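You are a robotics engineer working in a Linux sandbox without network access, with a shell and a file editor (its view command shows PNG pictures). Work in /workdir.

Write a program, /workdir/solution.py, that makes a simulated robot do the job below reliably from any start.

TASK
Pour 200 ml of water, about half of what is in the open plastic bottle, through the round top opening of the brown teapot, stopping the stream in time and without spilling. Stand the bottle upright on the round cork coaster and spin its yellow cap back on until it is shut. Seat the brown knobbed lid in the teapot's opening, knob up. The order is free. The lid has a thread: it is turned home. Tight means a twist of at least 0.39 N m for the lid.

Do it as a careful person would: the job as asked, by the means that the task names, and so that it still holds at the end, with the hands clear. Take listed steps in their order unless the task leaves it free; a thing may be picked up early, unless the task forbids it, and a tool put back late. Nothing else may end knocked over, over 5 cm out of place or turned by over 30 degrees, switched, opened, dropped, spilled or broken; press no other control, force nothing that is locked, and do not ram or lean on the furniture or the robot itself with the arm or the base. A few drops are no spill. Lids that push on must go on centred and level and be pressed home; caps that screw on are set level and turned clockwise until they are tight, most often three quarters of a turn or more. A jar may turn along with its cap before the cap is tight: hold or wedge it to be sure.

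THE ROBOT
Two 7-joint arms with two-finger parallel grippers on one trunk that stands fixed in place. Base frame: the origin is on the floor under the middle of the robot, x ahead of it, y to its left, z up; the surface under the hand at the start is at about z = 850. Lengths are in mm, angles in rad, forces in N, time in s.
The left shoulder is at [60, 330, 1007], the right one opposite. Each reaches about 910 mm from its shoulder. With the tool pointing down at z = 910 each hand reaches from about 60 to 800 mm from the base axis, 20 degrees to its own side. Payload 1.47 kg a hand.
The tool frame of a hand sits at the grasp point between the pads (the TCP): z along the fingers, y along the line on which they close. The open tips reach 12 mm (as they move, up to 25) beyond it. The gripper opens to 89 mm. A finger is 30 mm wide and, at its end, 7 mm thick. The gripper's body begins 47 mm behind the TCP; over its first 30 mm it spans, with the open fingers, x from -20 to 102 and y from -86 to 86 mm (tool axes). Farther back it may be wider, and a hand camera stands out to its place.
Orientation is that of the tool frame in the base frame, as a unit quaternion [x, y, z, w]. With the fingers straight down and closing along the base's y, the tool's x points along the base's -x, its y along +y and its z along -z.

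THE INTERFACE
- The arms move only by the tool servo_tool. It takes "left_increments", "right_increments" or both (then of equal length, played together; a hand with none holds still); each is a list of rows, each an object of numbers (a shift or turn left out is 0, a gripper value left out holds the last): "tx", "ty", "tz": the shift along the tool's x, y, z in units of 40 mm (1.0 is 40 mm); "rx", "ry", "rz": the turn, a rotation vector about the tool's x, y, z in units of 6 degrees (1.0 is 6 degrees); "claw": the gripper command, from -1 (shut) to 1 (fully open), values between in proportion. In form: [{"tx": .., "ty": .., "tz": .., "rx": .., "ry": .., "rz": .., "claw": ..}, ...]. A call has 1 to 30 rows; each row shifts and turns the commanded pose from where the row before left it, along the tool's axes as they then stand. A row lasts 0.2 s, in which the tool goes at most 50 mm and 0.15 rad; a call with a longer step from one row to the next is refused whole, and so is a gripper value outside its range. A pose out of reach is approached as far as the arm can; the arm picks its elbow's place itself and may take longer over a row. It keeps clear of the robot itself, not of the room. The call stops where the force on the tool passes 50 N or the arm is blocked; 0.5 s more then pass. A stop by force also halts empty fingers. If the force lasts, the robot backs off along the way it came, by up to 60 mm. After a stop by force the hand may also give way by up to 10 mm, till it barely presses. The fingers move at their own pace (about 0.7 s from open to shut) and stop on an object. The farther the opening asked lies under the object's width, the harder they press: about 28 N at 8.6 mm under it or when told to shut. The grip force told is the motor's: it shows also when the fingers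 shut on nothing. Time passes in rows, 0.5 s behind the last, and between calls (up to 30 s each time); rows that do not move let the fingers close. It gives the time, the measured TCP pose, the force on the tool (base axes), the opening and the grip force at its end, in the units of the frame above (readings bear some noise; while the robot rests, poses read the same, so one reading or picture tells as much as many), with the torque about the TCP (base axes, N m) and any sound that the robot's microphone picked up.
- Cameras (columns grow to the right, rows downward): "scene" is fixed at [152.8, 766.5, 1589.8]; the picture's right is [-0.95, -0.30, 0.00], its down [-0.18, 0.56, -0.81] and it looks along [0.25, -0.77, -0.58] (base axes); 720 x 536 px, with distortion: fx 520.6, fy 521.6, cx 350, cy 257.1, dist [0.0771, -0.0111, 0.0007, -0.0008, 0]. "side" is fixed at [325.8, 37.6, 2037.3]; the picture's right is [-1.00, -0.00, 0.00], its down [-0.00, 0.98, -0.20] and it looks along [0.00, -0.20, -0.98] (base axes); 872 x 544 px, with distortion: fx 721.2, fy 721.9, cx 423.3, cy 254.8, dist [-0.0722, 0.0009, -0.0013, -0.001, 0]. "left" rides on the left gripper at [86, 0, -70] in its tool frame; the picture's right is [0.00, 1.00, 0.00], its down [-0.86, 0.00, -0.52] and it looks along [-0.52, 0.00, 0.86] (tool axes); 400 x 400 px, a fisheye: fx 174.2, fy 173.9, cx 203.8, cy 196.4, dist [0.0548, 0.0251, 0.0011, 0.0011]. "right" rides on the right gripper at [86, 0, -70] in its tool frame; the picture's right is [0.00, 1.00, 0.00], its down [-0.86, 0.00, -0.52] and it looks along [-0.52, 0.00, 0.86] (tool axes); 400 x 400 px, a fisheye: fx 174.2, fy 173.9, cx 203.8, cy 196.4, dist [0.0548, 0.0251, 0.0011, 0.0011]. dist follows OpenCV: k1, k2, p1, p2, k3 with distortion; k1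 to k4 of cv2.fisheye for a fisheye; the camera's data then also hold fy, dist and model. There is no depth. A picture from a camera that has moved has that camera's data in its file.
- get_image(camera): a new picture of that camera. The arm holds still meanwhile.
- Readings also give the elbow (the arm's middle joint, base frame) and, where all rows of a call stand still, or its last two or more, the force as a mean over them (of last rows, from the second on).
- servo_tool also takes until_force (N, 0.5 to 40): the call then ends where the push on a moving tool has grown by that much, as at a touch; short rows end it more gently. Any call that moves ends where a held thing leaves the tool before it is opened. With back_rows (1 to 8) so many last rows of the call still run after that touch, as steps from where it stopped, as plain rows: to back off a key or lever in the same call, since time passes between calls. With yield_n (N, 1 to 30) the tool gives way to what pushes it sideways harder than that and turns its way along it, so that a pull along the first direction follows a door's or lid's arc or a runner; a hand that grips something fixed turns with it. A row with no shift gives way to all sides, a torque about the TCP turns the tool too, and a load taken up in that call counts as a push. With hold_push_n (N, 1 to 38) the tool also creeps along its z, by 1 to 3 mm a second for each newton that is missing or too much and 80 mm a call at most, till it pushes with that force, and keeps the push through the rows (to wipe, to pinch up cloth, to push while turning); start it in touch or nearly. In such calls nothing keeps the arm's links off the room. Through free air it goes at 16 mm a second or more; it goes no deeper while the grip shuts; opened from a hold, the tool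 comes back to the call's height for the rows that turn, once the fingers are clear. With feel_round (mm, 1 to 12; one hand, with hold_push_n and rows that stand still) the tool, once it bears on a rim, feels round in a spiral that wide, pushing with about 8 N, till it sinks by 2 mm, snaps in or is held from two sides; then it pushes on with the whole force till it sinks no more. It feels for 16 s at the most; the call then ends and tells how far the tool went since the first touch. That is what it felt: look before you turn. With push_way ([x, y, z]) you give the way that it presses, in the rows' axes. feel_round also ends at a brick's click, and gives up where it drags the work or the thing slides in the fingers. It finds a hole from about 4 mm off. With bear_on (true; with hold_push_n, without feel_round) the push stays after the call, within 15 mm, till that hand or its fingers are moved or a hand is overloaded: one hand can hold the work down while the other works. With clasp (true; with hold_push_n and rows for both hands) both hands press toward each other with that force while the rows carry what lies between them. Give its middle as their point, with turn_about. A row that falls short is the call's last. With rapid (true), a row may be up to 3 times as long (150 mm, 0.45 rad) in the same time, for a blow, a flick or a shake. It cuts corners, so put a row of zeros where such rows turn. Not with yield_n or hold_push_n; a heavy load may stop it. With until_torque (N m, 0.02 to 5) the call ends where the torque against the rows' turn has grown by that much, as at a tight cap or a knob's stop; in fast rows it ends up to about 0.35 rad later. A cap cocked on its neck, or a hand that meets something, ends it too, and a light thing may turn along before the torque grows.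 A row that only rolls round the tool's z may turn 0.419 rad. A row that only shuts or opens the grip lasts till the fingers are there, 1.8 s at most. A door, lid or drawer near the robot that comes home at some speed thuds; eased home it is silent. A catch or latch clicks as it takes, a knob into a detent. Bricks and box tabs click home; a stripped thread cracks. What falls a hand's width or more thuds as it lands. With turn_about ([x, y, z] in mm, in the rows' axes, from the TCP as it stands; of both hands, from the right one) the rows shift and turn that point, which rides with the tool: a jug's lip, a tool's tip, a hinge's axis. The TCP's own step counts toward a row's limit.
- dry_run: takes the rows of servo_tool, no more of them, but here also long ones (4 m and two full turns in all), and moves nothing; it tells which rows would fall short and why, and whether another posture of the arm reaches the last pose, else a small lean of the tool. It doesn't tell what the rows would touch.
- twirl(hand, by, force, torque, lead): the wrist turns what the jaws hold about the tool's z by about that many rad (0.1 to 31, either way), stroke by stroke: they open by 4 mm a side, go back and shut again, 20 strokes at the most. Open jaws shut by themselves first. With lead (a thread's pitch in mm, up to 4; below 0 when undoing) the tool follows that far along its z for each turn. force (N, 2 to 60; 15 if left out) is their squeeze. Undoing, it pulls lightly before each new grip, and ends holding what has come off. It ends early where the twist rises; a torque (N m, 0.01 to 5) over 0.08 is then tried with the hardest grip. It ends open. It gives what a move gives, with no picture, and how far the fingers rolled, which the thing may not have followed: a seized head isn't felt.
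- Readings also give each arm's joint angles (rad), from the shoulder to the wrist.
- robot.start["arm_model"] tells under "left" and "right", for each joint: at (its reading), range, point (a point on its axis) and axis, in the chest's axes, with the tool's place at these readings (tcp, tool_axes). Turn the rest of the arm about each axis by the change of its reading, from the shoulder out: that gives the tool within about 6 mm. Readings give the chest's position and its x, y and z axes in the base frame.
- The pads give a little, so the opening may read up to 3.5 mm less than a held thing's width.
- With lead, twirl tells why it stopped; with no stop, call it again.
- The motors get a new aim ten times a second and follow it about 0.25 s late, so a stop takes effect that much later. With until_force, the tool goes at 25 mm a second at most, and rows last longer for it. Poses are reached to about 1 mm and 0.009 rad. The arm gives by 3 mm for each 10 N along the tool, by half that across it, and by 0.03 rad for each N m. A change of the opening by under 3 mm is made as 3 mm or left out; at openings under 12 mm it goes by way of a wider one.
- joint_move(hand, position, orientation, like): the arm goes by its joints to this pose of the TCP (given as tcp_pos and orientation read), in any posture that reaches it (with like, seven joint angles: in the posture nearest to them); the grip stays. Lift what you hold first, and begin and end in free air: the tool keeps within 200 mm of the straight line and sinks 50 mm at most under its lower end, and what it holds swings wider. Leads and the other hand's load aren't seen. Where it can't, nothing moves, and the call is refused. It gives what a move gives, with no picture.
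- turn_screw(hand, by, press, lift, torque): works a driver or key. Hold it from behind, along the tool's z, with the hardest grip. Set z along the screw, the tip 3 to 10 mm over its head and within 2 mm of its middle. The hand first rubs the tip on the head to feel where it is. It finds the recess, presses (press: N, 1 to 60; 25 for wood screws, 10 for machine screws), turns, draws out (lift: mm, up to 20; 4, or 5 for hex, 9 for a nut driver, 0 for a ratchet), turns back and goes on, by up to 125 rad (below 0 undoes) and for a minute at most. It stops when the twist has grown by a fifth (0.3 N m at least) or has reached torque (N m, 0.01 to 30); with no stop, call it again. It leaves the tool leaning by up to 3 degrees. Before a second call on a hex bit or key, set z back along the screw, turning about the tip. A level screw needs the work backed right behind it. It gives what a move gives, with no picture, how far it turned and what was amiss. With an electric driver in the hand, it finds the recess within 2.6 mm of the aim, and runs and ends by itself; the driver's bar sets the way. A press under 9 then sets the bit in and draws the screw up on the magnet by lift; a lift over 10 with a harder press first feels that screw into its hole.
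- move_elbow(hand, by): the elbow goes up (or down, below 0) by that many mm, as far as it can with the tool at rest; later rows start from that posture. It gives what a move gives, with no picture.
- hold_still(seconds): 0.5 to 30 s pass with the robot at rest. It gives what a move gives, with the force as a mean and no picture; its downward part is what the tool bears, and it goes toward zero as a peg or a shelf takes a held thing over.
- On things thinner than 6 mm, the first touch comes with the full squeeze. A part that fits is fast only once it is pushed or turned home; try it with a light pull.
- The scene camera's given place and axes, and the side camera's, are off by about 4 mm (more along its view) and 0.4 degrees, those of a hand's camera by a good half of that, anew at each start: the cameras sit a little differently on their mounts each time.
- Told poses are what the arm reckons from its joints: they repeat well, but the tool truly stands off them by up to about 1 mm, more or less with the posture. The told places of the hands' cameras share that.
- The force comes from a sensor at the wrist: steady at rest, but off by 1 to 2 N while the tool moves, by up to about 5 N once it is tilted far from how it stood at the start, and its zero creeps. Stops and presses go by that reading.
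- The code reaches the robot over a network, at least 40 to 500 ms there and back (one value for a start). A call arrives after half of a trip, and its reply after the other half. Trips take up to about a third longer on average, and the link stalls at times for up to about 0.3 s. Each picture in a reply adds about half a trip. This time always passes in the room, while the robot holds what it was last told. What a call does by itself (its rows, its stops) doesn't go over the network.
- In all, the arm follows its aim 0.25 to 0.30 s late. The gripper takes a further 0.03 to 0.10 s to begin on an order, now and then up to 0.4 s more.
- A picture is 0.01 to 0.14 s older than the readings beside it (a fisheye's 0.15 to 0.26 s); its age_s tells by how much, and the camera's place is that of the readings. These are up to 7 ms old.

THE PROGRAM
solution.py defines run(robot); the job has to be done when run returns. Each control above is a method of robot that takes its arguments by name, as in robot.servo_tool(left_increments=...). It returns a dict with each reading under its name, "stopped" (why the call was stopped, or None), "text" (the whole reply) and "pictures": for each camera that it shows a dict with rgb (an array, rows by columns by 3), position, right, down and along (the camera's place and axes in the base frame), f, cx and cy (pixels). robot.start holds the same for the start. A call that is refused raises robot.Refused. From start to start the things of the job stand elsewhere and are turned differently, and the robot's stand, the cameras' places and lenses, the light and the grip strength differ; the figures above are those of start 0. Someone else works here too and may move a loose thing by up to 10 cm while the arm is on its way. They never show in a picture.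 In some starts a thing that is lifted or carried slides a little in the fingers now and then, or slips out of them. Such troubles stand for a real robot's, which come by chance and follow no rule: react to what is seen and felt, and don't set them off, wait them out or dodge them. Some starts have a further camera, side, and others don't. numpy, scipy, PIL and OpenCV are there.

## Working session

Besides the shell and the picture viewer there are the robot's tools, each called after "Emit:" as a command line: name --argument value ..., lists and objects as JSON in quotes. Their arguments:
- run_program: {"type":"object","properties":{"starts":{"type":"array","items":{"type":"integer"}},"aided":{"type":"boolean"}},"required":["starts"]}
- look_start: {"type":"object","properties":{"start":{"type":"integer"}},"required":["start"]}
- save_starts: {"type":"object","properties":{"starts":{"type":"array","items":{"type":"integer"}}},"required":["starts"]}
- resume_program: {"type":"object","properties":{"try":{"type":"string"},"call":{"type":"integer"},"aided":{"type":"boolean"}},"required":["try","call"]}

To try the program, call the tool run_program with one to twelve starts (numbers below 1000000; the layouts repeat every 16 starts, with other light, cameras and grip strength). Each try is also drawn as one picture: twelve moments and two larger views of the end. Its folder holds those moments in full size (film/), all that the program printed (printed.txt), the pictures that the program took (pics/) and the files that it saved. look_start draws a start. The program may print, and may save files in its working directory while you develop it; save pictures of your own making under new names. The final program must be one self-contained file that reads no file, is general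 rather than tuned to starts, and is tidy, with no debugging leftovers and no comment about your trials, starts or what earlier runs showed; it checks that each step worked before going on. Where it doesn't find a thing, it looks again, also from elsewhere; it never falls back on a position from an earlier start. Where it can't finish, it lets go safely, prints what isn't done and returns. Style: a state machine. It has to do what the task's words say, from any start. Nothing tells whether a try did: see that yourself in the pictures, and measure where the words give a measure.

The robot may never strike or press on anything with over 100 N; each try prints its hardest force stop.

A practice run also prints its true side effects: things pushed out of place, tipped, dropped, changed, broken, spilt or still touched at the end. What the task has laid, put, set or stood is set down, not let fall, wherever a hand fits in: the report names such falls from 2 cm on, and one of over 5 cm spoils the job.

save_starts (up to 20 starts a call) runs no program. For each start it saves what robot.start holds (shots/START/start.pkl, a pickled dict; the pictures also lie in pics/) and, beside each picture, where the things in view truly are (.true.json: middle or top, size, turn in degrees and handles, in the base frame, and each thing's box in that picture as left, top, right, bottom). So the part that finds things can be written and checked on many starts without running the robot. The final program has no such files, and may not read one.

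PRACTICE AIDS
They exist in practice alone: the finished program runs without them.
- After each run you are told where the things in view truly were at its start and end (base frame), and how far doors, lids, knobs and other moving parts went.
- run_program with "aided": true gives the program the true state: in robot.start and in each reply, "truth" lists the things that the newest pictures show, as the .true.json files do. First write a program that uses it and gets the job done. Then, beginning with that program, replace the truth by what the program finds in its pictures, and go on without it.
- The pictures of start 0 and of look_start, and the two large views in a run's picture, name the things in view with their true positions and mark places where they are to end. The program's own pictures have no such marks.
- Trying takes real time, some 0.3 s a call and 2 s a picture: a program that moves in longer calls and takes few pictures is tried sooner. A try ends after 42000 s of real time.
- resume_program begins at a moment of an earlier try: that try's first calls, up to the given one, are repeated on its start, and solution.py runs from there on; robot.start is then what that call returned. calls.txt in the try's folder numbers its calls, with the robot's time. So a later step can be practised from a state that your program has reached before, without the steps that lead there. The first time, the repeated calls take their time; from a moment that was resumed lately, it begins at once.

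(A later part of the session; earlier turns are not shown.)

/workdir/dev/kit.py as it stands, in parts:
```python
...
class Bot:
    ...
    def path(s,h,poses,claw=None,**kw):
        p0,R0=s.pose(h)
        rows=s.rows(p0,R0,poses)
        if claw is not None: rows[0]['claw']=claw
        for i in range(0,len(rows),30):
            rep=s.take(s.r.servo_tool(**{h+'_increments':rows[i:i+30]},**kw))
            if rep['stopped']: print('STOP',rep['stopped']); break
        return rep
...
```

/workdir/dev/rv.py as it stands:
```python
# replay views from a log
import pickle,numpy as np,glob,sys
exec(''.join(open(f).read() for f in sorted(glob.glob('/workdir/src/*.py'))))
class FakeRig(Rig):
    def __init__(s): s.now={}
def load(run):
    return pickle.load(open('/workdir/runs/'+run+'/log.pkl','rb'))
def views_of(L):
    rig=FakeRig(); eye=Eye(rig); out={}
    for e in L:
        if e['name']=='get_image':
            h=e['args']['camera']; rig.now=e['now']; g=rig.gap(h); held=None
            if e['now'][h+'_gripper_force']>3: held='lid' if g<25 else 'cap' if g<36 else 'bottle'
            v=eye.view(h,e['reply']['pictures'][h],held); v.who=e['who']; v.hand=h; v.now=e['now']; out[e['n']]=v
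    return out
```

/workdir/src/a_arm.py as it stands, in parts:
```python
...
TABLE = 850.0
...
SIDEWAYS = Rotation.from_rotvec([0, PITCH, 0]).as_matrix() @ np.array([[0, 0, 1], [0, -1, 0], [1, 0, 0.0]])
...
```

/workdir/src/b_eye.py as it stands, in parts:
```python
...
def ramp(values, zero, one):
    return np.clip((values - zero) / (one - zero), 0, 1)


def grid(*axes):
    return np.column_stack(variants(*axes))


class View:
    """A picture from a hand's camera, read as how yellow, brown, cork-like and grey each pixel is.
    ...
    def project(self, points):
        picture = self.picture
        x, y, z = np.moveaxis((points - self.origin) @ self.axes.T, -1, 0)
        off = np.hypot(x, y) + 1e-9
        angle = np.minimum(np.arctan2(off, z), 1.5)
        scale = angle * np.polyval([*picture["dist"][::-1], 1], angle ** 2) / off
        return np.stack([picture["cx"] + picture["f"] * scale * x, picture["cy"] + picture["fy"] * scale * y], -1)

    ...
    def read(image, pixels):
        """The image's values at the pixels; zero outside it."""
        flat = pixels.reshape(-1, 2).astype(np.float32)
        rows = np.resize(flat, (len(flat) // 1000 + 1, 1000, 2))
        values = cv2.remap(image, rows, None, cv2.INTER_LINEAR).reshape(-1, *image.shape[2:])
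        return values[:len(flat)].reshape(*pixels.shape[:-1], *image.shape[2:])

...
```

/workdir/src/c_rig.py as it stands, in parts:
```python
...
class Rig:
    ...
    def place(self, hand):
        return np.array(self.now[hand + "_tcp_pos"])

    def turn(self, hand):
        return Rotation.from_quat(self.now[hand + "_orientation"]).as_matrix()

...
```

View /workdir/v/a.png

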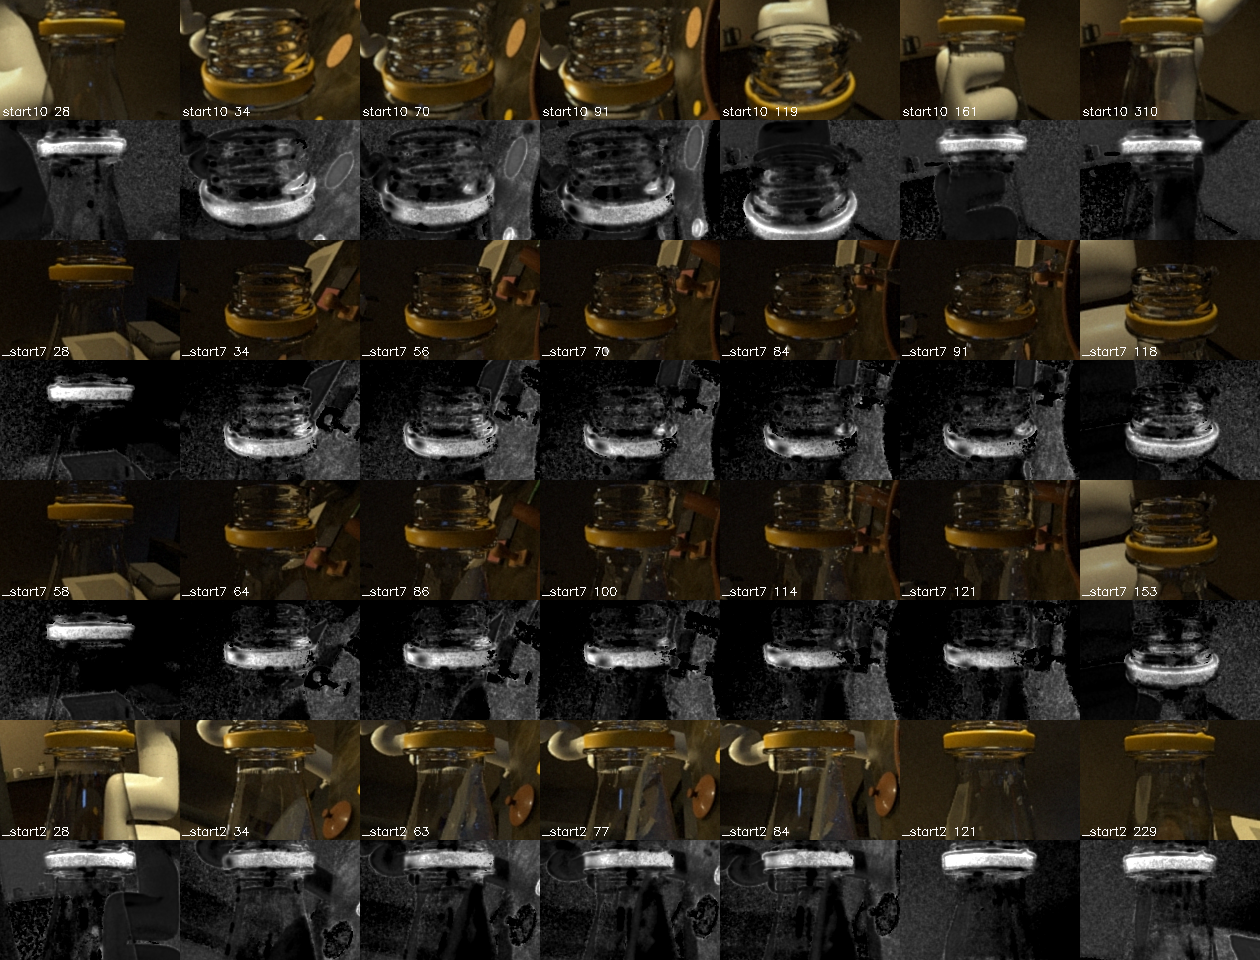

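```bash
cd /workdir && cat > dev/q12.py <<'E'
exec(open('/workdir/dev/rv.py').read())
import time
H=pickle.load(open('dev/held.pkl','rb'))
def probes():
    phi=np.pi+np.radians(np.linspace(-60,60,9)); R=16.3
    e=[];nrm=[];w=[]
    for z,s in((199.3,-1),(203.7,1)):
        for p in phi: e.append([R*np.cos(p),R*np.sin(p),z]); nrm.append([0,0,s]); w.append(1)
    for s in(-1,1):
        for z in (200.5,202.5): e.append([-4.3,s*15.7,z]); nrm.append([0,s*1.5,0]); w.append(3)
    e,nrm,w=map(np.array,(e,nrm,w))
    return e[:,None]+np.array([-1.3,-.5,.5,1.3])[:,None]*nrm[:,None],w/w.sum()
P,W=probes()
def score(u,q):
    # q: f,y,h,lean
    R=Rotation.from_rotvec(q[:,3:]*[0,1,0]).as_matrix()
    pts=(P.reshape(-1,3)[None]+q[:,None,:3])@R.transpose(0,2,1)
    c=u.read(u.colours['yellow'],u.project(pts)).reshape(len(q),-1,4)@[.5,.5,-.5,-.5]
    return (c/np.hypot(c,.6))@W
def fit(u,c,span,step):
    c,span,step=map(np.array,(c,span,step))
    q=c+grid(*[np.arange(-s,s+1e-6,d) if s else [0] for s,d in zip(span,step)])
    m=np.concatenate([score(u,p) for p in np.array_split(q,len(q)//2000+1)])
    st=grid(*[[-1,0,1] if s else [0] for s in span])*step
    for k,keep in ((.5,20),(.5,10),(.25,8),(.25,5),(.12,3),(.12,3)):
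        q=(q[np.argsort(-m)[:keep],None]+k*st).reshape(-1,4); q=np.unique(q.round(5),axis=0); m=score(u,q)
    return q[m.argmax()],m.max()
rig=FakeRig()
if __name__=='__main__':
  for run in sys.argv[1:]:
    print(run)
    for h in [h for h in H if h['run']==run and 'check_bottle' in h['who']]:
        v=View(h['picture'],h['tint']); rig.now=h['now']; level=SIDEWAYS@rig.turn('right').T; v.origin,v.axes=level@(v.origin-rig.place('right')),v.axes@level.T
        t=time.time()
        a,m=fit(v,[5,0,-118,0],[0,4,24,.4],[4,4,1.5,.05]); t=time.time()-t
        b,m2=fit(v,[5,0,-118,0],[16,4,24,.4],[4,4,1.5,.05])
        print('  %3d  y%5.1f h%6.1f lean%5.1f m%.2f | f%5.1f y%5.1f h%6.1f lean%5.1f m%.2f  %.2fs'%(h['n'],a[1],a[2],np.degrees(a[3]),m,*b[:3],np.degrees(b[3]),m2,t),h['who'][5:])
E
OMP_NUM_THREADS=1 python3 dev/q12.py 023_start10 023_start7 018_start7 018_start2 023_start11
```

```text
023_start10
   28  y  2.5 h-107.1 lean  7.9 m0.56 | f 16.0 y  3.0 h-106.8 lean -0.4 m0.60  0.02s take_bottle/check_bottle/look/look
   31  y  3.5 h-118.0 lean -7.9 m0.49 | f-12.5 y  4.0 h-123.8 lean  6.4 m0.53  0.02s pour/check_bottle/look/look
   34  y  3.5 h-117.6 lean -7.9 m0.50 | f-15.5 y  4.0 h-126.6 lean 11.1 m0.53  0.02s pour/check_bottle/look/look
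   56  y  3.5 h-118.0 lean -8.3 m0.50 | f-15.5 y  3.5 h-124.4 lean  7.9 m0.48  0.02s pour/dose/stream/check_bottle/look/look
   63  y  3.5 h-117.4 lean -8.3 m0.43 | f-11.0 y  4.0 h-121.0 lean  2.8 m0.46  0.02s pour/dose/stream/check_bottle/look/look
   70  y  2.5 h-123.6 lean -1.8 m0.41 | f-12.0 y  2.5 h-128.5 lean 12.2 m0.46  0.02s pour/dose/stream/check_bottle/look/look
   77  y  3.5 h-118.0 lean -7.5 m0.45 | f -5.5 y  2.5 h-124.8 lean  5.4 m0.46  0.02s pour/dose/stream/check_bottle/look/look
   84  y  2.0 h-122.7 lean -3.2 m0.42 | f -8.0 y  1.5 h-126.2 lean  8.3 m0.47  0.01s pour/dose/stream/check_bottle/look/look
   91  y  2.0 h-124.4 lean -0.7 m0.40 | f-16.0 y  4.0 h-124.6 lean  8.6 m0.46  0.02s pour/dose/stream/check_bottle/look/look
  116  y  3.0 h-118.6 lean -6.8 m0.55 | f  6.0 y  3.0 h-117.6 lean -8.3 m0.55  0.02s stand_bottle/carry_bottle/check_bottle/look/look
  119  y  2.5 h-121.8 lean -9.3 m0.49 | f -8.5 y  2.5 h-126.8 lean  2.5 m0.53  0.02s stand_bottle/lower_bottle/check_bottle/look/look
  159  y  2.5 h-105.6 lean  8.2 m0.57 | f 21.0 y  2.5 h-106.0 lean -1.1 m0.64  0.01s take_bottle/check_bottle/look/look
  161  y  2.0 h-105.8 lean  7.2 m0.54 | f 19.5 y  2.5 h-106.0 lean -0.4 m0.62  0.02s stand_bottle/carry_bottle/check_bottle/look/look
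  164  y  2.5 h-105.8 lean  7.2 m0.58 | f 25.0 y  2.5 h-106.4 lean -3.6 m0.65  0.01s stand_bottle/lower_bottle/check_bottle/look/look
  250  y  1.5 h-105.8 lean  9.7 m0.58 | f 20.0 y  2.0 h-106.0 lean  2.1 m0.64  0.01s recover/put_back/lower_bottle/check_bottle/look/look
  310  y  2.5 h-106.6 lean  9.3 m0.56 | f 24.5 y  2.5 h-106.9 lean -1.4 m0.66  0.01s recover/put_back/lower_bottle/check_bottle/look/look
023_start7
   28  y -1.0 h-108.6 lean  7.9 m0.59 | f 24.0 y -1.0 h-109.4 lean -2.9 m0.67  0.01s take_bottle/check_bottle/look/look
   31  y -0.5 h-124.0 lean  1.1 m0.51 | f  3.5 y -0.5 h-124.2 lean  2.2 m0.52  0.02s pour/check_bottle/look/look
   34  y  0.0 h-124.2 lean  1.8 m0.49 | f -4.0 y  0.0 h-125.9 lean  9.0 m0.53  0.02s pour/check_bottle/look/look
   56  y  1.0 h-127.6 lean  7.2 m0.46 | f -7.5 y  0.0 h-126.2 lean 10.4 m0.47  0.02s pour/dose/stream/check_bottle/look/look
   63  y  2.0 h-128.3 lean  9.3 m0.47 | f  7.0 y  2.0 h-128.1 lean  7.5 m0.47  0.02s pour/dose/stream/check_bottle/look/look
   70  y  2.0 h-127.8 lean  7.9 m0.49 | f  7.5 y  2.0 h-127.8 lean  6.4 m0.49  0.01s pour/dose/stream/check_bottle/look/look
   77  y  2.0 h-128.1 lean  8.6 m0.48 | f  7.0 y  2.0 h-127.9 lean  7.1 m0.48  0.02s pour/dose/stream/check_bottle/look/look
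   84  y  2.5 h-128.1 lean 10.4 m0.41 | f 13.0 y  3.0 h-128.7 lean  4.7 m0.43  0.01s pour/dose/stream/check_bottle/look/look
   91  y  1.5 h-128.3 lean  9.3 m0.46 | f  5.5 y  1.5 h-128.3 lean  8.9 m0.47  0.01s pour/dose/stream/check_bottle/look/look
  115  y -1.5 h-124.9 lean  3.2 m0.50 | f  7.0 y -1.5 h-124.9 lean  2.2 m0.51  0.01s stand_bottle/carry_bottle/check_bottle/look/look
  118  y -1.5 h-125.5 lean  3.6 m0.50 | f 16.0 y -1.5 h-123.1 lean -7.1 m0.53  0.01s stand_bottle/lower_bottle/check_bottle/look/look
018_start7
   58  y  0.0 h-108.4 lean  7.2 m0.58 | f 24.0 y -0.5 h-109.2 lean -3.6 m0.65  0.01s take_bottle/check_bottle/look/look
   61  y -0.5 h-115.8 lean  2.9 m0.56 | f 13.0 y  0.0 h-115.6 lean -3.2 m0.58  0.02s pour/check_bottle/look/look
   64  y  1.0 h-117.2 lean  8.2 m0.52 | f 14.5 y  1.0 h-116.9 lean  1.1 m0.54  0.01s pour/check_bottle/look/look
   86  y  0.0 h-117.2 lean  6.1 m0.54 | f 12.0 y  0.5 h-116.9 lean  2.1 m0.55  0.02s pour/dose/stream/check_bottle/look/look
   93  y  1.0 h-117.6 lean  8.2 m0.57 | f  6.0 y  1.0 h-117.4 lean  7.2 m0.57  0.02s pour/dose/stream/check_bottle/look/look
  100  y  1.0 h-116.7 lean  5.0 m0.53 | f 11.5 y  2.0 h-118.0 lean  5.7 m0.54  0.02s pour/dose/stream/check_bottle/look/look
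  107  y  2.0 h-118.4 lean 10.4 m0.52 | f 14.0 y  2.0 h-117.6 lean  2.9 m0.55  0.02s pour/dose/stream/check_bottle/look/look
  114  y  2.5 h-118.6 lean 14.7 m0.50 | f 12.0 y  2.0 h-118.0 lean  6.4 m0.51  0.02s pour/dose/stream/check_bottle/look/look
  121  y  2.0 h-118.8 lean 11.5 m0.47 | f 11.0 y  2.5 h-118.2 lean  6.8 m0.49  0.01s pour/dose/stream/check_bottle/look/look
  150  y -1.5 h-121.6 lean  4.3 m0.53 | f 19.0 y -1.5 h-120.2 lean -7.9 m0.55  0.01s stand_bottle/carry_bottle/check_bottle/look/look
  153  y -1.5 h-121.6 lean  5.4 m0.52 | f  8.5 y -1.5 h-121.8 lean  3.6 m0.52  0.01s stand_bottle/lower_bottle/check_bottle/look/look
018_start2
   28  y -1.0 h-104.7 lean  6.4 m0.62 | f 24.0 y -0.5 h-105.1 lean -4.3 m0.67  0.01s take_bottle/check_bottle/look/look
   31  y  1.0 h-104.5 lean  2.1 m0.51 | f 21.5 y -2.0 h-104.1 lean -0.3 m0.56  0.02s pour/check_bottle/look/look
   34  y -2.0 h-103.9 lean  9.3 m0.52 | f 22.0 y -2.0 h-104.1 lean  0.0 m0.58  0.02s pour/check_bottle/look/look
   56  y -2.5 h-103.8 lean 10.4 m0.52 | f 20.0 y -2.5 h-103.7 lean  2.2 m0.57  0.01s pour/dose/stream/check_bottle/look/look
   63  y  0.0 h-104.5 lean  5.0 m0.52 | f 18.0 y -0.5 h-104.3 lean -2.5 m0.57  0.01s pour/dose/stream/check_bottle/look/look
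   70  y -0.5 h-104.7 lean  5.7 m0.58 | f 15.0 y -0.5 h-104.3 lean -0.7 m0.62  0.02s pour/dose/stream/check_bottle/look/look
   77  y -0.5 h-104.5 lean  5.7 m0.59 | f 16.5 y  0.0 h-104.1 lean -0.7 m0.63  0.02s pour/dose/stream/check_bottle/look/look
   84  y -0.5 h-104.3 lean  5.7 m0.60 | f 14.0 y  0.0 h-104.1 lean -1.1 m0.62  0.01s pour/dose/stream/check_bottle/look/look
   91  y  0.0 h-104.3 lean  5.0 m0.56 | f 13.5 y  0.0 h-103.8 lean  0.0 m0.59  0.01s pour/dose/stream/check_bottle/look/look
  121  y  0.5 h-104.9 lean  4.3 m0.67 | f 16.5 y  0.0 h-104.5 lean -2.1 m0.67  0.01s stand_bottle/carry_bottle/check_bottle/look/look
  124  y  0.5 h-104.1 lean  4.3 m0.67 | f 20.0 y  0.0 h-104.3 lean -3.6 m0.70  0.02s stand_bottle/lower_bottle/check_bottle/look/look
  229  y  0.0 h-105.2 lean  4.3 m0.63 | f 19.5 y -0.5 h-105.6 lean -2.8 m0.67  0.01s recover/put_back/lower_bottle/check_bottle/look/look
023_start11
   28  y -0.5 h-108.6 lean 10.8 m0.52 | f 27.0 y  0.0 h-109.6 lean -1.4 m0.64  0.01s take_bottle/check_bottle/look/look
   31  y  1.0 h-109.0 lean  8.2 m0.59 | f 19.0 y  1.5 h-109.0 lean  1.1 m0.64  0.01s pour/check_bottle/look/look
   34  y  0.5 h-108.4 lean  7.9 m0.61 | f 17.0 y  0.5 h-108.6 lean  0.7 m0.65  0.01s pour/check_bottle/look/look
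   56  y  1.0 h-109.0 lean  8.3 m0.61 | f 16.0 y  1.0 h-108.8 lean  1.8 m0.65  0.01s pour/dose/stream/check_bottle/look/look
   63  y  1.0 h-108.6 lean  8.3 m0.58 | f 22.5 y  1.0 h-109.0 lean -2.1 m0.62  0.02s pour/dose/stream/check_bottle/look/look
   70  y  0.5 h-108.8 lean  7.9 m0.60 | f 13.5 y  0.5 h-108.8 lean  2.9 m0.63  0.01s pour/dose/stream/check_bottle/look/look
   77  y  1.0 h-108.4 lean  8.9 m0.58 | f 15.5 y  0.5 h-108.4 lean  1.8 m0.62  0.02s pour/dose/stream/check_bottle/look/look
   84  y  1.0 h-109.0 lean  9.0 m0.57 | f 17.5 y  1.0 h-109.0 lean  1.4 m0.61  0.02s pour/dose/stream/check_bottle/look/look
   91  y  0.5 h-108.8 lean  7.9 m0.56 | f 16.0 y  1.0 h-108.6 lean  2.5 m0.60  0.02s pour/dose/stream/check_bottle/look/look
  116  y  0.0 h-110.3 lean  9.3 m0.61 | f 21.5 y -0.5 h-110.9 lean  0.3 m0.70  0.01s stand_bottle/carry_bottle/check_bottle/look/look
  119  y -0.5 h-110.3 lean  9.3 m0.63 | f 22.5 y -0.5 h-110.9 lean -0.7 m0.73  0.02s stand_bottle/lower_bottle/check_bottle/look/look
  207  y -0.5 h-107.9 lean 11.8 m0.51 | f 26.5 y -0.5 h-109.0 lean -0.7 m0.64  0.02s recover/put_back/lower_bottle/check_bottle/look/look
```

```bash
cd /workdir && cat > dev/q13.py <<'E'
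exec(open('/workdir/dev/rv.py').read())
import json
H=pickle.load(open('dev/held.pkl','rb')); rig=FakeRig()
def true_bottle(start):
    for s in range(100,140):
        if s%16==start%16:
            for f in glob.glob('shots/%d/pics/*.true.json'%s):
                T=json.load(open(f)); T=T['things'] if isinstance(T,dict) else T
                for t in T:
                    if t['name']=='water bottle': return t
ims=[]
for run in sorted({h['run'] for h in H}):
    hs=[h for h in H if h['run']==run]
    k=[i for i,h in enumerate(hs) if 'check_bottle' in h['who']][0]-1
    h=hs[k]; v=View(h['picture'],h['tint']); rig.now=h['now']
    t=true_bottle(int(run.split('start')[1]))
    xy=np.array((t.get('middle') or t.get('top'))[:2])
    level=SIDEWAYS@rig.turn('right').T
    rel=level@(np.append(xy,TABLE)-rig.place('right')); cam=level@(v.origin-rig.place('right'))
    v.origin,v.axes=cam,v.axes@level.T
    ys=np.arange(-22,22,.1); zs=np.arange(192,210,.1)
    pz=v.read(v.colours['yellow'],v.project(rel+np.column_stack([zs*0-16,zs*0,zs]))); on=zs[pz>.6*pz.max()]
    py=v.read(v.colours['yellow'],v.project(rel+np.column_stack([ys*0,ys,ys*0+on.mean()]))); oy=ys[py>.55*py.max()]
    d=rel[0]-cam[0]; w=np.ptp(oy)/2
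    print(run,h['n'],rel.round(1),cam.round(1),'band %.1f %.1f (%.1f)'%(on[0],on[-1],on[-1]-on[0]),'R %.1f mid %.1f'%(d*np.sin(np.arctan(w/d)),oy.mean()))
    ims.append(cv2.resize(h['picture']['rgb'][20:110,140:270],None,fx=2.4,fy=2.4,interpolation=cv2.INTER_CUBIC))
cv2.imwrite('v/a.png',np.vstack([np.hstack(ims[i:i+4]) for i in (0,4,8,12)])[...,::-1])
E
python3 dev/q13.py
```

```text
Traceback (most recent call last):
  File "/workdir/dev/q13.py", line 17, in <module>
    xy=np.array((t.get('middle') or t.get('top'))[:2])
                ~~~~~~~~~~~~~~~~~~~~~~~~~~~~~~~~~^^^^
TypeError: 'NoneType' object is not subscriptable
```

```bash
cd /workdir && ls shots/100 shots/100/pics; head -c 900 shots/100/pics/000_scene.true.json
```

```text
shots/100:
pics
start.pkl

shots/100/pics:
000_left.json
000_left.png
000_left.true.json
000_right.json
000_right.png
000_right.true.json
000_scene.json
000_scene.png
000_scene.true.json
000_side.json
000_side.png
000_side.true.json
{"time_s": 0.0, "things": [{"name": "water bottle", "centre": [228.0, -94.0, 956.0], "size": [64.0, 64.0, 213.0], "yaw": -94.0, "tilt": 0, "foot_top_z": [850.0, 1063.0], "box": [402, 294, 452, 372]}, {"name": "teapot", "centre": [509.0, -216.0, 909.0], "size": [253.0, 140.0, 119.0], "yaw": 86.0, "tilt": 0, "foot_top_z": [850.0, 969.0], "handles": [[516.0, -95.0, 918.0]], "box": [420, 197, 547, 263]}, {"name": "coaster", "centre": [302.0, 409.0, 853.0], "size": [100.0, 100.0, 6.0], "yaw": -156.0, "tilt": 0, "foot_top_z": [850.0, 856.0], "box": [155, 277, 207, 319]}, {"name": "teapot lid", "centre": [361.0, -233.0, 870.0], "size": [86.0, 86.0, 40.0], "yaw": -72.0, "tilt": 0, "foot_top_z": [850.0, 890.0], "handles": [[361.0, -233.0, 886.0]], "box": [464, 283, 507, 320]}, {"name": "rubber stamp", "centre": [530.0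, 100.0, 889.0], "size": [62.0, 32.0, 78.0], "yaw": -80.0, "tilt": 0, "foot_top_
```

```bash
cd /workdir && sed -i "s/(t.get('middle') or t.get('top'))/t['centre']/" dev/q13.py && python3 dev/q13.py
```

```text
016_start0 23 [   9.7   -1.5 -104.7] [-57.9  -0.   95.2] band 199.7 203.3 (3.6) R 16.4 mid 2.0
016_start1 23 [   7.2    0.5 -105.6] [-58.2  -0.5  95.4] band 196.3 199.4 (3.1) R 15.2 mid -0.5
018_start1 23 [   7.9    2.  -104.7] [-58.   -0.2  95.7] band 196.5 199.7 (3.2) R 15.4 mid -2.5
018_start2 23 [   6.3    1.  -104.7] [-58.2  -0.3  95.7] band 200.6 203.7 (3.1) R 15.8 mid -0.5
018_start3 23 [   8.8    1.3 -105. ] [-57.8  -0.5  95.2] band 195.7 198.9 (3.2) R 14.4 mid -1.4
018_start4 30 [   3.7   -1.6 -104.9] [-57.9  -0.2  95.5] band 201.0 203.9 (2.9) R 16.0 mid 1.5
018_start5 23 [   1.    -0.8 -106. ] [-58.2  -0.3  95.1] band 200.6 203.4 (2.8) R 14.8 mid -0.0
018_start6 23 [ 4.500e+00  1.000e-01 -1.049e+02] [-58.3  -0.3  95.4] band 202.6 206.1 (3.5) R 16.0 mid -0.5
018_start7 53 [  -7.6    1.7 -104.7] [-57.6  -0.3  95.6] band 198.1 200.2 (2.1) R 11.5 mid -1.9
018_start8 23 [   4.3   -0.6 -104.6] [-58.1  -0.1  95.7] band 199.1 201.8 (2.7) R 14.6 mid 1.0
023_start10 23 [   8.2   -1.5 -104.6] [-57.6   0.2  95.5] band 198.5 201.1 (2.6) R 14.5 mid 1.6
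023_start11 23 [   7.5    0.  -105. ] [-58.1  -0.3  95.3] band 196.8 199.5 (2.7) R 14.1 mid 0.4
023_start12 23 [   6.7    0.7 -105. ] [-57.9  -0.3  95.5] band 198.2 202.3 (4.1) R 15.0 mid -0.8
023_start13 23 [   6.4    0.6 -105.3] [-57.9  -0.2  95.5] band 199.5 202.5 (3.0) R 14.9 mid -0.5
023_start14 23 [   3.1   -1.8 -104.9] [-58.   -0.2  95.7] band 203.7 206.9 (3.2) R 15.7 mid 2.0
023_start15 23 [   5.6   -1.9 -105.5] [-57.5  -0.3  95.3] band 197.1 199.8 (2.7) R 14.3 mid 0.9
023_start7 23 [   7.1    2.2 -104.1] [-57.9   0.2  95.7] band 197.0 200.9 (3.9) R 14.2 mid 0.1
023_start9 23 [   4.4   -1.2 -105.2] [-58.1  -0.2  95.5] band 199.2 201.9 (2.7) R 14.4 mid 1.2
```

View /workdir/v/a.png

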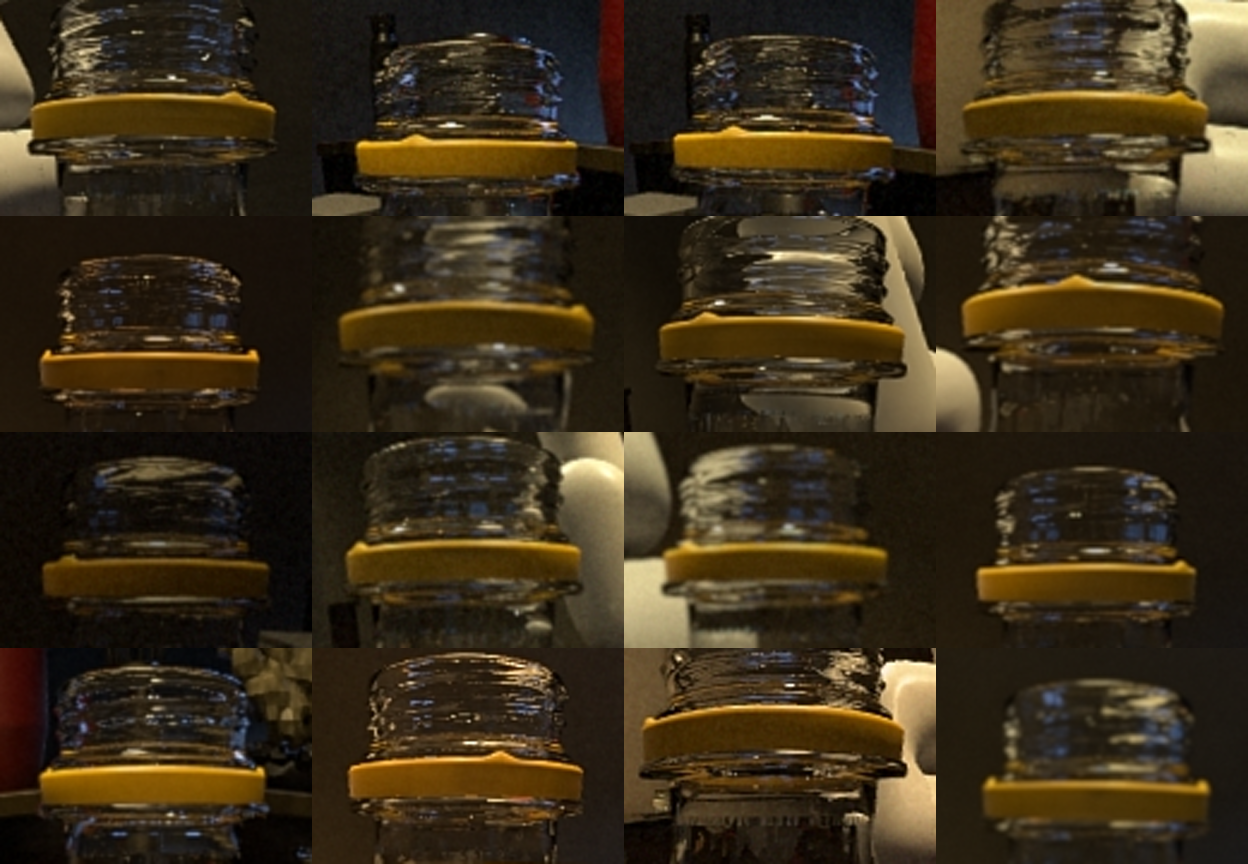

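```bash
cd /workdir && cat > dev/q14.py <<'E'
import pickle,numpy as np,glob,sys,os
from scipy.spatial.transform import Rotation
np.set_printoptions(suppress=True)
for run in (sys.argv[1:] or sorted(os.listdir('runs'))):
    f='runs/%s/log.pkl'%run
    if not os.path.exists(f): continue
    try: L=pickle.load(open(f,'rb'))
    except Exception as e: continue
    last={}
    for e in L:
        if not isinstance(e,dict): break
        r=e.get('reply',{})
        for t in r.get('truth') or []:
            for hand,name,lo,hi in(('right','water bottle',50,66),('right','teapot lid',14,25),('left','lid',26,36)):
                if t['name']!=name or hand+'_tcp_pos' not in r: continue
                if not(lo<r[hand+'_finger_gap']<hi and r[hand+'_gripper_force']>3): last.pop(name,None); continue
                R=Rotation.from_quat(r[hand+'_orientation']).as_matrix(); rel=(np.array(t['centre'])-r[hand+'_tcp_pos'])@R
                if name not in last or np.linalg.norm(rel-last[name])>2.5:
                    print(run,e.get('n'),name,'first' if name not in last else 'MOVED',rel.round(1),'tilt',t.get('tilt'),'up in tool',R[2].round(2),'gap',r[hand+'_finger_gap'],str(e.get('who',''))[-40:]); last[name]=rel
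E
python3 dev/q14.py | grep -B1 MOVED | head -70
```

```text
010_start4 32 water bottle first [-8.   0.   6.5] tilt 0 up in tool [ 1.   -0.   -0.09] gap 54.3 MAIN/grasp_bottle/grip/grip/jaws
010_start4 58 water bottle MOVED [-10.5  -0.1   6.6] tilt 55 up in tool [ 0.57 -0.82 -0.05] gap 53.6 MAIN/move
--
011_start2 18 water bottle first [-18.4   0.3   8.2] tilt 1 up in tool [ 1.    0.   -0.08] gap 57.2 MAIN/weigh
011_start2 19 water bottle MOVED [-12.   -0.6   8.5] tilt 0 up in tool [ 1.    0.   -0.08] gap 57.7 MAIN/move
--
011_start7 26 water bottle first [-8.  -0.2  7.3] tilt 0 up in tool [ 1.   -0.   -0.09] gap 56.6 MAIN/jaws
011_start7 29 water bottle MOVED [-10.1  -0.1   6. ] tilt 0 up in tool [ 1.   -0.   -0.08] gap 56.6 MAIN/move
--
012_start0 130 teapot lid first [-1.   0.7 30.8] tilt 0 up in tool [ 0. -0. -1.] gap 19.6 MAIN/take_lid/pinch/grip/jaws
012_start0 139 teapot lid MOVED [-0.5 -0.6 33.2] tilt 0 up in tool [ 0.  0. -1.] gap 19.2 MAIN/seat_lid/hold_over/centre_on/move
--
012_start2 14 water bottle first [2.4 0.3 5.5] tilt 0 up in tool [ 0.99  0.   -0.14] gap 56.7 MAIN/take_bottle/grasp_bottle/grip/jaws
012_start2 16 water bottle MOVED [-7.1 -0.2  6.5] tilt 1 up in tool [ 0.99 -0.   -0.14] gap 56.4 MAIN/take_bottle/move
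012_start2 109 water bottle MOVED [-11.5  -0.5   7. ] tilt 3 up in tool [ 0.99 -0.   -0.14] gap 56.7 MAIN/stand_bottle/move
--
012_start4 14 water bottle first [ 2.4 -0.1  5.1] tilt 0 up in tool [ 0.99 -0.   -0.14] gap 58.1 MAIN/take_bottle/grasp_bottle/grip/jaws
012_start4 20 water bottle MOVED [-0.3 -0.6  5.4] tilt 1 up in tool [ 0.99 -0.   -0.14] gap 57.8 MAIN/pour/move
--
012_start7 14 water bottle first [ 3.  -0.4  4.9] tilt 0 up in tool [ 0.99 -0.   -0.14] gap 56.9 MAIN/take_bottle/grasp_bottle/grip/jaws
012_start7 112 water bottle MOVED [-3.8 -0.3  4.1] tilt 3 up in tool [ 0.99  0.   -0.14] gap 56.9 MAIN/pour/move
012_start7 115 water bottle MOVED [-9.7  0.2  4.6] tilt 4 up in tool [ 0.99 -0.   -0.14] gap 56.9 MAIN/stand_bottle/move
--
012_start7 190 water bottle first [ 3.2 -0.3  5.2] tilt 0 up in tool [ 0.99  0.   -0.14] gap 58.1 AIN/steady_bottle/grasp_bottle/grip/jaws
012_start7 196 lid MOVED [ 0.2  0.3 17.8] tilt 1 up in tool [ 0.  0. -1.] gap 31.2 MAIN/screw_cap/hold_over/centre_on/move
--
012_start8 129 teapot lid first [-0.2 -0.1 30.1] tilt 0 up in tool [-0.  0. -1.] gap 19.5 MAIN/take_lid/pinch/grip/jaws
012_start8 138 teapot lid MOVED [ 2.2  0.7 30.3] tilt 0 up in tool [-0. -0. -1.] gap 19.5 MAIN/seat_lid/hold_over/centre_on/move
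--
013_start0 13 teapot lid first [ 0.3 -0.1 28.6] tilt 0 up in tool [ 0.  0. -1.] gap 19.6 MAIN/jaws
013_start0 40 teapot lid MOVED [ 0.2  0.2 31.1] tilt 0 up in tool [-0.  0. -1.] gap 19.2 MAIN/move
013_start0 48 teapot lid MOVED [ 0.1 -0.4 34.9] tilt 0 up in tool [-0.  0. -1.] gap 19.2 MAIN/move
--
013_start4 10 teapot lid first [ 0.4 -0.2 28.4] tilt 0 up in tool [ 0.  0. -1.] gap 19.8 MAIN/jaws
013_start4 53 teapot lid MOVED [ 1.1  0.1 35.4] tilt 0 up in tool [ 0. -0. -1.] gap 19.4 MAIN/move
013_start4 57 teapot lid MOVED [ 1.3  0.  39.1] tilt 0 up in tool [ 0. -0. -1.] gap 19.4 MAIN/move
--
013_start4 81 lid first [ 0.  -0.5 18.8] tilt 0 up in tool [ 0.  0. -1.] gap 31.5 MAIN/move
013_start4 101 lid MOVED [-0.8  0.2 16.5] tilt 0 up in tool [-0.  0. -1.] gap 31.2 MAIN/move
013_start7 10 teapot lid first [ 0.  -0.2 28.1] tilt 0 up in tool [ 0.  0. -1.] gap 19.5 MAIN/jaws
013_start7 59 teapot lid MOVED [-0.1  0.1 35.2] tilt 1 up in tool [-0. -0. -1.] gap 19.1 MAIN/move
013_start7 79 lid first [ 1.   0.  19.8] tilt 0 up in tool [ 0. -0. -1.] gap 31.2 MAIN/jaws
013_start7 86 lid MOVED [ 1.7 -0.3 17.3] tilt 0 up in tool [-0.   -0.01 -1.  ] gap 30.8 MAIN/move
013_start7 104 lid MOVED [ 1.3 -0.5 14.5] tilt 0 up in tool [-0.  0. -1.] gap 30.8 MAIN/move
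--
015_start5 132 water bottle first [ 0.9 -0.6  5.1] tilt 0 up in tool [ 0.99 -0.   -0.14] gap 56.7 AIN/steady_bottle/grasp_bottle/grip/jaws
015_start5 176 water bottle MOVED [ 2.9 -0.2  2.7] tilt 0 up in tool [ 0.99 -0.   -0.14] gap 56.4 MAIN
015_start5 178 lid first [-0.1 -0.4 20.5] tilt 1 up in tool [ 0.   -0.01 -1.  ] gap 31.3 MAIN
015_start5 183 water bottle MOVED [ 2.5  0.6 -0.1] tilt 0 up in tool [ 0.99 -0.01 -0.14] gap 56.4 MAIN
--
015_start8 46 teapot lid first [-0.2  0.5 28.6] tilt 0 up in tool [ 0.  0. -1.] gap 19.5 MAIN/take_lid/pinch/grip/jaws
015_start8 65 teapot lid MOVED [ 2.4 -0.4 28.4] tilt 0 up in tool [-0.  0. -1.] gap 19.5 MAIN/trial/move
--
015_start8 139 water bottle first [ 1.7 -1.   5.9] tilt 0 up in tool [ 0.99  0.   -0.14] gap 57.9 AIN/steady_bottle/grasp_bottle/grip/jaws
015_start8 178 water bottle MOVED [ 4.2 -1.   5.3] tilt 0 up in tool [ 0.99 -0.   -0.14] gap 57.6 MAIN/trial/move
```

```bash
cd /workdir && cat > dev/q12.py <<'E'
exec(open('/workdir/dev/rv.py').read())
import time,os
H=pickle.load(open('dev/held.pkl','rb'))
WE=float(os.environ.get('WE',3)); FAINT=float(os.environ.get('FAINT',.6)); MAP=os.environ.get('MAP','yellow'); PH=float(os.environ.get('PH',60)); BH=float(os.environ.get('BH',1.5))
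def probes():
    phi=np.pi+np.radians(np.linspace(-PH,PH,11)); R=15
    e=[];nrm=[];w=[]
    for s in(-1,1):
        for p in phi: e.append([R*np.cos(p),R*np.sin(p),201+BH*s]); nrm.append([0,0,s]); w.append(1)
    for s in(-1,1):
        for z in (200.3,201.7): e.append([-3.6,s*14.56,z]); nrm.append([0,s*1.5,0]); w.append(WE)
    e,nrm,w=map(np.array,(e,nrm,w))
    return e[:,None]+np.array([-1.0,-.4,.4,1.0])[:,None]*nrm[:,None],w/w.sum()
P,W=probes()
def score(u,q):
    R=Rotation.from_rotvec(q[:,3:]*[0,1,0]).as_matrix()
    pts=(P.reshape(-1,3)[None]+q[:,None,:3])@R.transpose(0,2,1)
    c=u.read(u.colours[MAP],u.project(pts)).reshape(len(q),-1,4)@[.5,.5,-.5,-.5]
    return (c/np.hypot(c,FAINT))@W
def fit(u,c,span,step):
    c,span,step=map(np.array,(c,span,step))
    q=c+grid(*[np.arange(-s,s+1e-6,d) if s else [0] for s,d in zip(span,step)])
    m=np.concatenate([score(u,p) for p in np.array_split(q,len(q)//2000+1)])
    st=grid(*[[-1,0,1] if s else [0] for s in span])*step
    for k,keep in ((.5,20),(.5,10),(.25,8),(.25,5),(.12,3),(.12,3)):
        q=(q[np.argsort(-m)[:keep],None]+k*st).reshape(-1,4); q=np.unique(q.round(5),axis=0); m=score(u,q)
    return q[m.argmax()],m.max()
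rig=FakeRig()
def up(h):
    v=View(h['picture'],h['tint']); rig.now=h['now']; level=SIDEWAYS@rig.turn('right').T; v.origin,v.axes=level@(v.origin-rig.place('right')),v.axes@level.T
    red,green,blue=np.moveaxis(np.log(cv2.GaussianBlur(h['picture']['rgb'].astype(np.float32),(0,0),.55)+6)-v.tint,2,0)
    v.colours['warm']=ramp((red+green)/2-blue+0.15*np.clip(green,-2,0.6),-0.4,1.6)
    v.colours['warm2']=ramp((red+green)/2-blue+0.3*np.clip(green,-2,0.6),-0.6,2.0)
    return v
if __name__=='__main__':
  errs=[]
  for run in sys.argv[1:] or sorted({h['run'] for h in H}):
    o=[];hs=[h for h in H if h['run']==run]
    for i,h in enumerate(hs):
        if 'check_bottle' not in h['who']: continue
        if 'check_bottle' not in hs[i-1]['who']:
            b,m=fit(up(hs[i-1]),[5,0,-105,0],[12,4,6,0],[4,2,1,.05]); o.append('[%.0f %.0f %.0f %.2f]'%(*b[:3],m))
        v=up(h); v.origin=v.origin-(b[:3]-[5,0,-105])
        a,m=fit(v,[5,0,-118,0],[0,2,24,.35],[4,2,1,.05])
        o.append('%.0f/%.0f/%.0f'%(a[2]+105,np.degrees(a[3]),m*100))
        if a[2]>-108: errs.append(np.degrees(a[3]))
    if not os.environ.get('Q'): print(run[2:],' '.join(o))
  print('lean when not slid: mean %.1f sd %.1f max %.1f'%(np.mean(errs),np.std(errs),np.abs(errs).max()))
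E
export OMP_NUM_THREADS=1; python3 dev/q12.py; for m in warm warm2; do for we in 1.5 3; do echo $m $we; Q=1 MAP=$m WE=$we python3 dev/q12.py; done; done
```

```text
6_start0 [2 0 -104 0.67] -1/2/60 -1/3/67 -1/2/64 -1/1/59 -1/2/54 -1/3/50 -1/4/51 -1/3/55 -1/4/56 -2/1/61 -1/1/64
6_start1 [7 0 -109 0.71] -0/6/60 0/4/43 1/-1/43 0/9/43 0/4/50 0/4/54 0/5/55 0/4/56 0/5/54 1/3/54 1/4/52 [11 -1 -108 0.60] 1/0/51
8_start1 [8 -1 -108 0.72] -2/6/60 -1/5/42 -0/-1/43 -1/4/42 -1/5/47 -1/5/51 -1/5/53 -1/5/53 -1/4/46 -1/4/53 -0/2/47
8_start2 [2 0 -104 0.66] -1/3/56 -0/2/48 0/8/46 -0/3/48 -0/3/51 -1/4/57 -1/4/59 -0/4/59 -0/4/56 -1/2/62 -0/3/62 [2 -1 -103 0.66] -2/3/56
8_start3 [8 0 -108 0.61] -0/1/58 -0/2/53 -0/1/57 -0/2/58 -0/1/58 -0/2/57 -1/2/57 -1/2/54 -1/2/50 -1/2/52 -0/1/66 -0/1/62
8_start4 [0 -0 -104 0.64] -0/3/55 -0/3/56 0/4/57 -1/4/59 -2/4/58 -1/4/60 -1/4/58 -1/7/45 -1/4/47 -1/4/55 -1/5/57
8_start5 [1 -1 -105 0.69] 1/3/61 1/3/54 1/3/59 1/3/60 1/3/60 1/3/56 0/3/56 1/3/52 1/3/52 1/3/57 1/3/54
8_start6 [-0 -1 -102 0.64] -0/2/57 -0/2/64 -0/2/58 0/4/46 0/3/52 0/4/49 0/4/53 1/6/58 0/5/61 -0/3/61 -0/3/56
8_start7 [5 -0 -107 0.63] -1/2/53 -8/-1/51 -9/2/44 -9/2/47 -8/0/45 -9/2/47 -9/3/47 -11/6/44 -11/7/42 -11/-2/46 -9/-3/45
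8_start8 [5 0 -105 0.62] -2/2/57 -1/2/53 -2/2/57 -2/2/57 -2/3/55 -2/2/58 -2/1/55 -2/5/50 -2/3/53 -2/4/55 -2/4/55
3_start10 [10 0 -106 0.63] -1/-1/59 -8/-14/40 -8/-14/40 -9/-14/37 -13/-11/29 -15/-9/34 -14/-10/34 -9/-14/31 -16/-8/31 -7/-14/44 -11/-15/47 [6 0 -106 0.63] 1/3/58 1/3/54 1/3/57 [7 -0 -106 0.63] 0/5/57 [5 -1 -105 0.62] -1/5/57
3_start11 [11 -0 -108 0.61] 0/0/55 -0/1/57 0/0/61 -0/1/62 -0/1/59 -0/0/59 -0/1/58 -1/2/55 -0/1/54 -2/2/65 -2/2/66 [10 -0 -108 0.61] 0/4/52
3_start12 [6 -0 -106 0.73] -1/6/63 -1/6/57 -2/5/58 -1/6/57 -1/6/57 -1/8/55 -1/7/53 -1/9/51 -1/10/51 -1/5/64 -1/3/67
3_start13 [5 -0 -105 0.69] 0/1/56 1/1/66 0/1/62 0/1/56 0/1/55 0/0/51 0/1/49 1/3/51 0/1/51 0/1/58 1/1/57
3_start14 [-0 0 -101 0.64] -0/3/58 -2/2/50 -2/1/52 -2/1/58 -2/1/58 -3/1/49 -2/4/46 -2/1/49 -2/3/49 -3/1/59 -3/1/63
3_start15 [7 -1 -108 0.63] 1/4/57 1/2/63 0/2/61 1/2/51 0/2/42 1/1/45 1/2/49 1/4/51 1/3/54 0/3/54 1/2/54
3_start7 [7 1 -106 0.60] -2/2/58 -14/-5/43 -16/-3/41 -14/-5/40 -21/4/38 -21/4/38 -20/2/37 -22/5/32 -16/-2/36 -12/-5/42 -12/-5/46
3_start9 [6 0 -106 0.66] -0/1/57 -1/3/54 -1/1/59 -0/2/62 -1/2/63 -1/2/64 -1/2/59 -1/3/57 -1/2/56 -0/1/54 -0/2/57
lean when not slid: mean 2.9 sd 1.8 max 9.7
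warm 1.5
lean when not slid: mean 2.4 sd 1.6 max 6.8
warm 3
lean when not slid: mean 2.7 sd 2.0 max 11.1
warm2 1.5
lean when not slid: mean 2.2 sd 1.4 max 5.8
warm2 3
lean when not slid: mean 2.5 sd 1.6 max 10.0
```

```bash
cd /workdir && python3 - <<'E'
s=open('dev/q12.py').read()
s=s.replace("for p in phi: e.append([R*np.cos(p),R*np.sin(p),201+BH*s]);","for p in phi: r=R-IN*(s>0); e.append([r*np.cos(p),r*np.sin(p),201+BH*s]);")
s=s.replace("def probes","IN=float(os.environ.get('IN',2))\ndef probes")
s=s.replace("b,m=fit(up(hs[i-1]),[5,0,-105,0],[12,4,6,0],[4,2,1,.05]); o.append('[%.0f %.0f %.0f %.2f]'%(*b[:3],m))","b,m=fit(up(hs[i-1]),[5,0,-118,0],[0,4,24,.35],[4,2,1,.05]); o.append('[%.0f %.0f %.0f %.2f]'%(*b[1:3],np.degrees(b[3]),m))")
s=s.replace("v=up(h); v.origin=v.origin-(b[:3]-[5,0,-105])","v=up(h)").replace("a,m=fit(v,[5,0,-118,0],[0,2,24,.35],[4,2,1,.05])","a,m=fit(v,[5,0,-118,0],[0,4,24,.35],[4,2,1,.05]); a=a-b+[5,0,-105,0]")
open('dev/q12.py','w').write(s)
E
export OMP_NUM_THREADS=1; for i in 1.5 3; do for bh in 1.5 1.8; do echo IN $i BH $bh; IN=$i BH=$bh MAP=warm2 WE=1.5 python3 dev/q12.py | grep -E 'start7|start10|lean' | cut -c1-170; done; done
```

```text
IN 1.5 BH 1.5
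8_start7 [-0 -107 -1 0.53] -1/2/48 -7/-1/44 -7/-1/38 -8/-0/39 -8/-0/42 -8/1/41 -9/2/38 -9/3/39 -9/2/35 -13/0/41 -12/-0/38
3_start10 [0 -106 1 0.55] -1/0/49 -10/-12/36 -10/-12/38 -10/-12/35 -10/-12/34 -9/-13/33 -11/-11/34 -9/-13/34 -11/-12/31 -10/-11/44 -14/-14/42 [0 -106 0 0.52] 1/3/49 1/2/4
3_start7 [2 -106 -0 0.49] -2/3/50 -14/-4/38 -15/-3/38 -16/-3/37 -16/-3/35 -16/-2/36 -16/-3/36 -16/-2/33 -15/-3/34 -16/-1/39 -16/-1/41
lean when not slid: mean 2.6 sd 1.5 max 6.4
IN 1.5 BH 1.8
8_start7 [-0 -107 0 0.54] -1/1/52 -7/-1/47 -7/-1/39 -8/-1/41 -7/-1/43 -8/1/44 -9/2/41 -9/2/40 -9/3/37 -13/1/44 -12/-1/42
3_start10 [0 -106 2 0.55] -1/1/50 -10/-13/38 -10/-13/41 -9/-14/37 -10/-13/37 -10/-13/35 -10/-13/36 -14/-10/35 -13/-10/34 -11/-13/41 -14/-15/39 [0 -106 1 0.53] 1/3/52 1/2/
3_start7 [2 -106 -0 0.51] -2/3/54 -15/-4/38 -15/-3/39 -16/-2/38 -16/-3/36 -16/-2/37 -18/1/36 -19/1/33 -18/1/34 -19/2/41 -17/-0/41
lean when not slid: mean 2.5 sd 1.4 max 6.8
IN 3 BH 1.5
8_start7 [-0 -107 -1 0.53] -1/2/48 -7/-1/44 -7/-1/38 -8/-0/39 -8/-0/41 -8/1/41 -9/2/39 -6/-3/40 -6/-3/37 -14/2/44 -13/1/41
3_start10 [0 -106 1 0.56] -1/1/49 -10/-12/41 -10/-12/43 -10/-12/42 -10/-12/41 -10/-12/40 -9/-13/37 -11/-12/40 -11/-12/36 -13/-10/36 -15/-13/40 [0 -106 0 0.53] 1/2/49 1/2/
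3_start7 [2 -106 -0 0.49] -2/3/50 -13/-5/40 -13/-5/39 -15/-4/38 -16/-2/37 -16/-2/36 -17/-1/36 -15/-3/34 -15/-4/34 -18/2/41 -19/2/41
lean when not slid: mean 2.3 sd 1.7 max 5.4
IN 3 BH 1.8
8_start7 [-1 -107 1 0.54] -1/1/51 -7/-1/45 -6/-2/39 -9/1/40 -9/2/43 -9/1/44 -9/1/41 -9/2/40 -9/1/37 -14/2/43 -13/1/42
3_start10 [0 -106 4 0.55] -1/-0/51 -13/-11/39 -10/-14/41 -10/-14/42 -11/-14/40 -15/-10/38 -14/-10/38 -15/-10/39 -15/-9/35 -9/-15/36 -15/-15/38 [0 -106 1 0.54] 1/3/53 1/3/
3_start7 [1 -106 1 0.51] -2/2/55 -14/-6/43 -13/-6/41 -14/-5/40 -15/-5/39 -16/-3/36 -18/-0/36 -15/-4/35 -15/-4/34 -19/1/40 -20/2/40
lean when not slid: mean 2.3 sd 1.4 max 5.7
```

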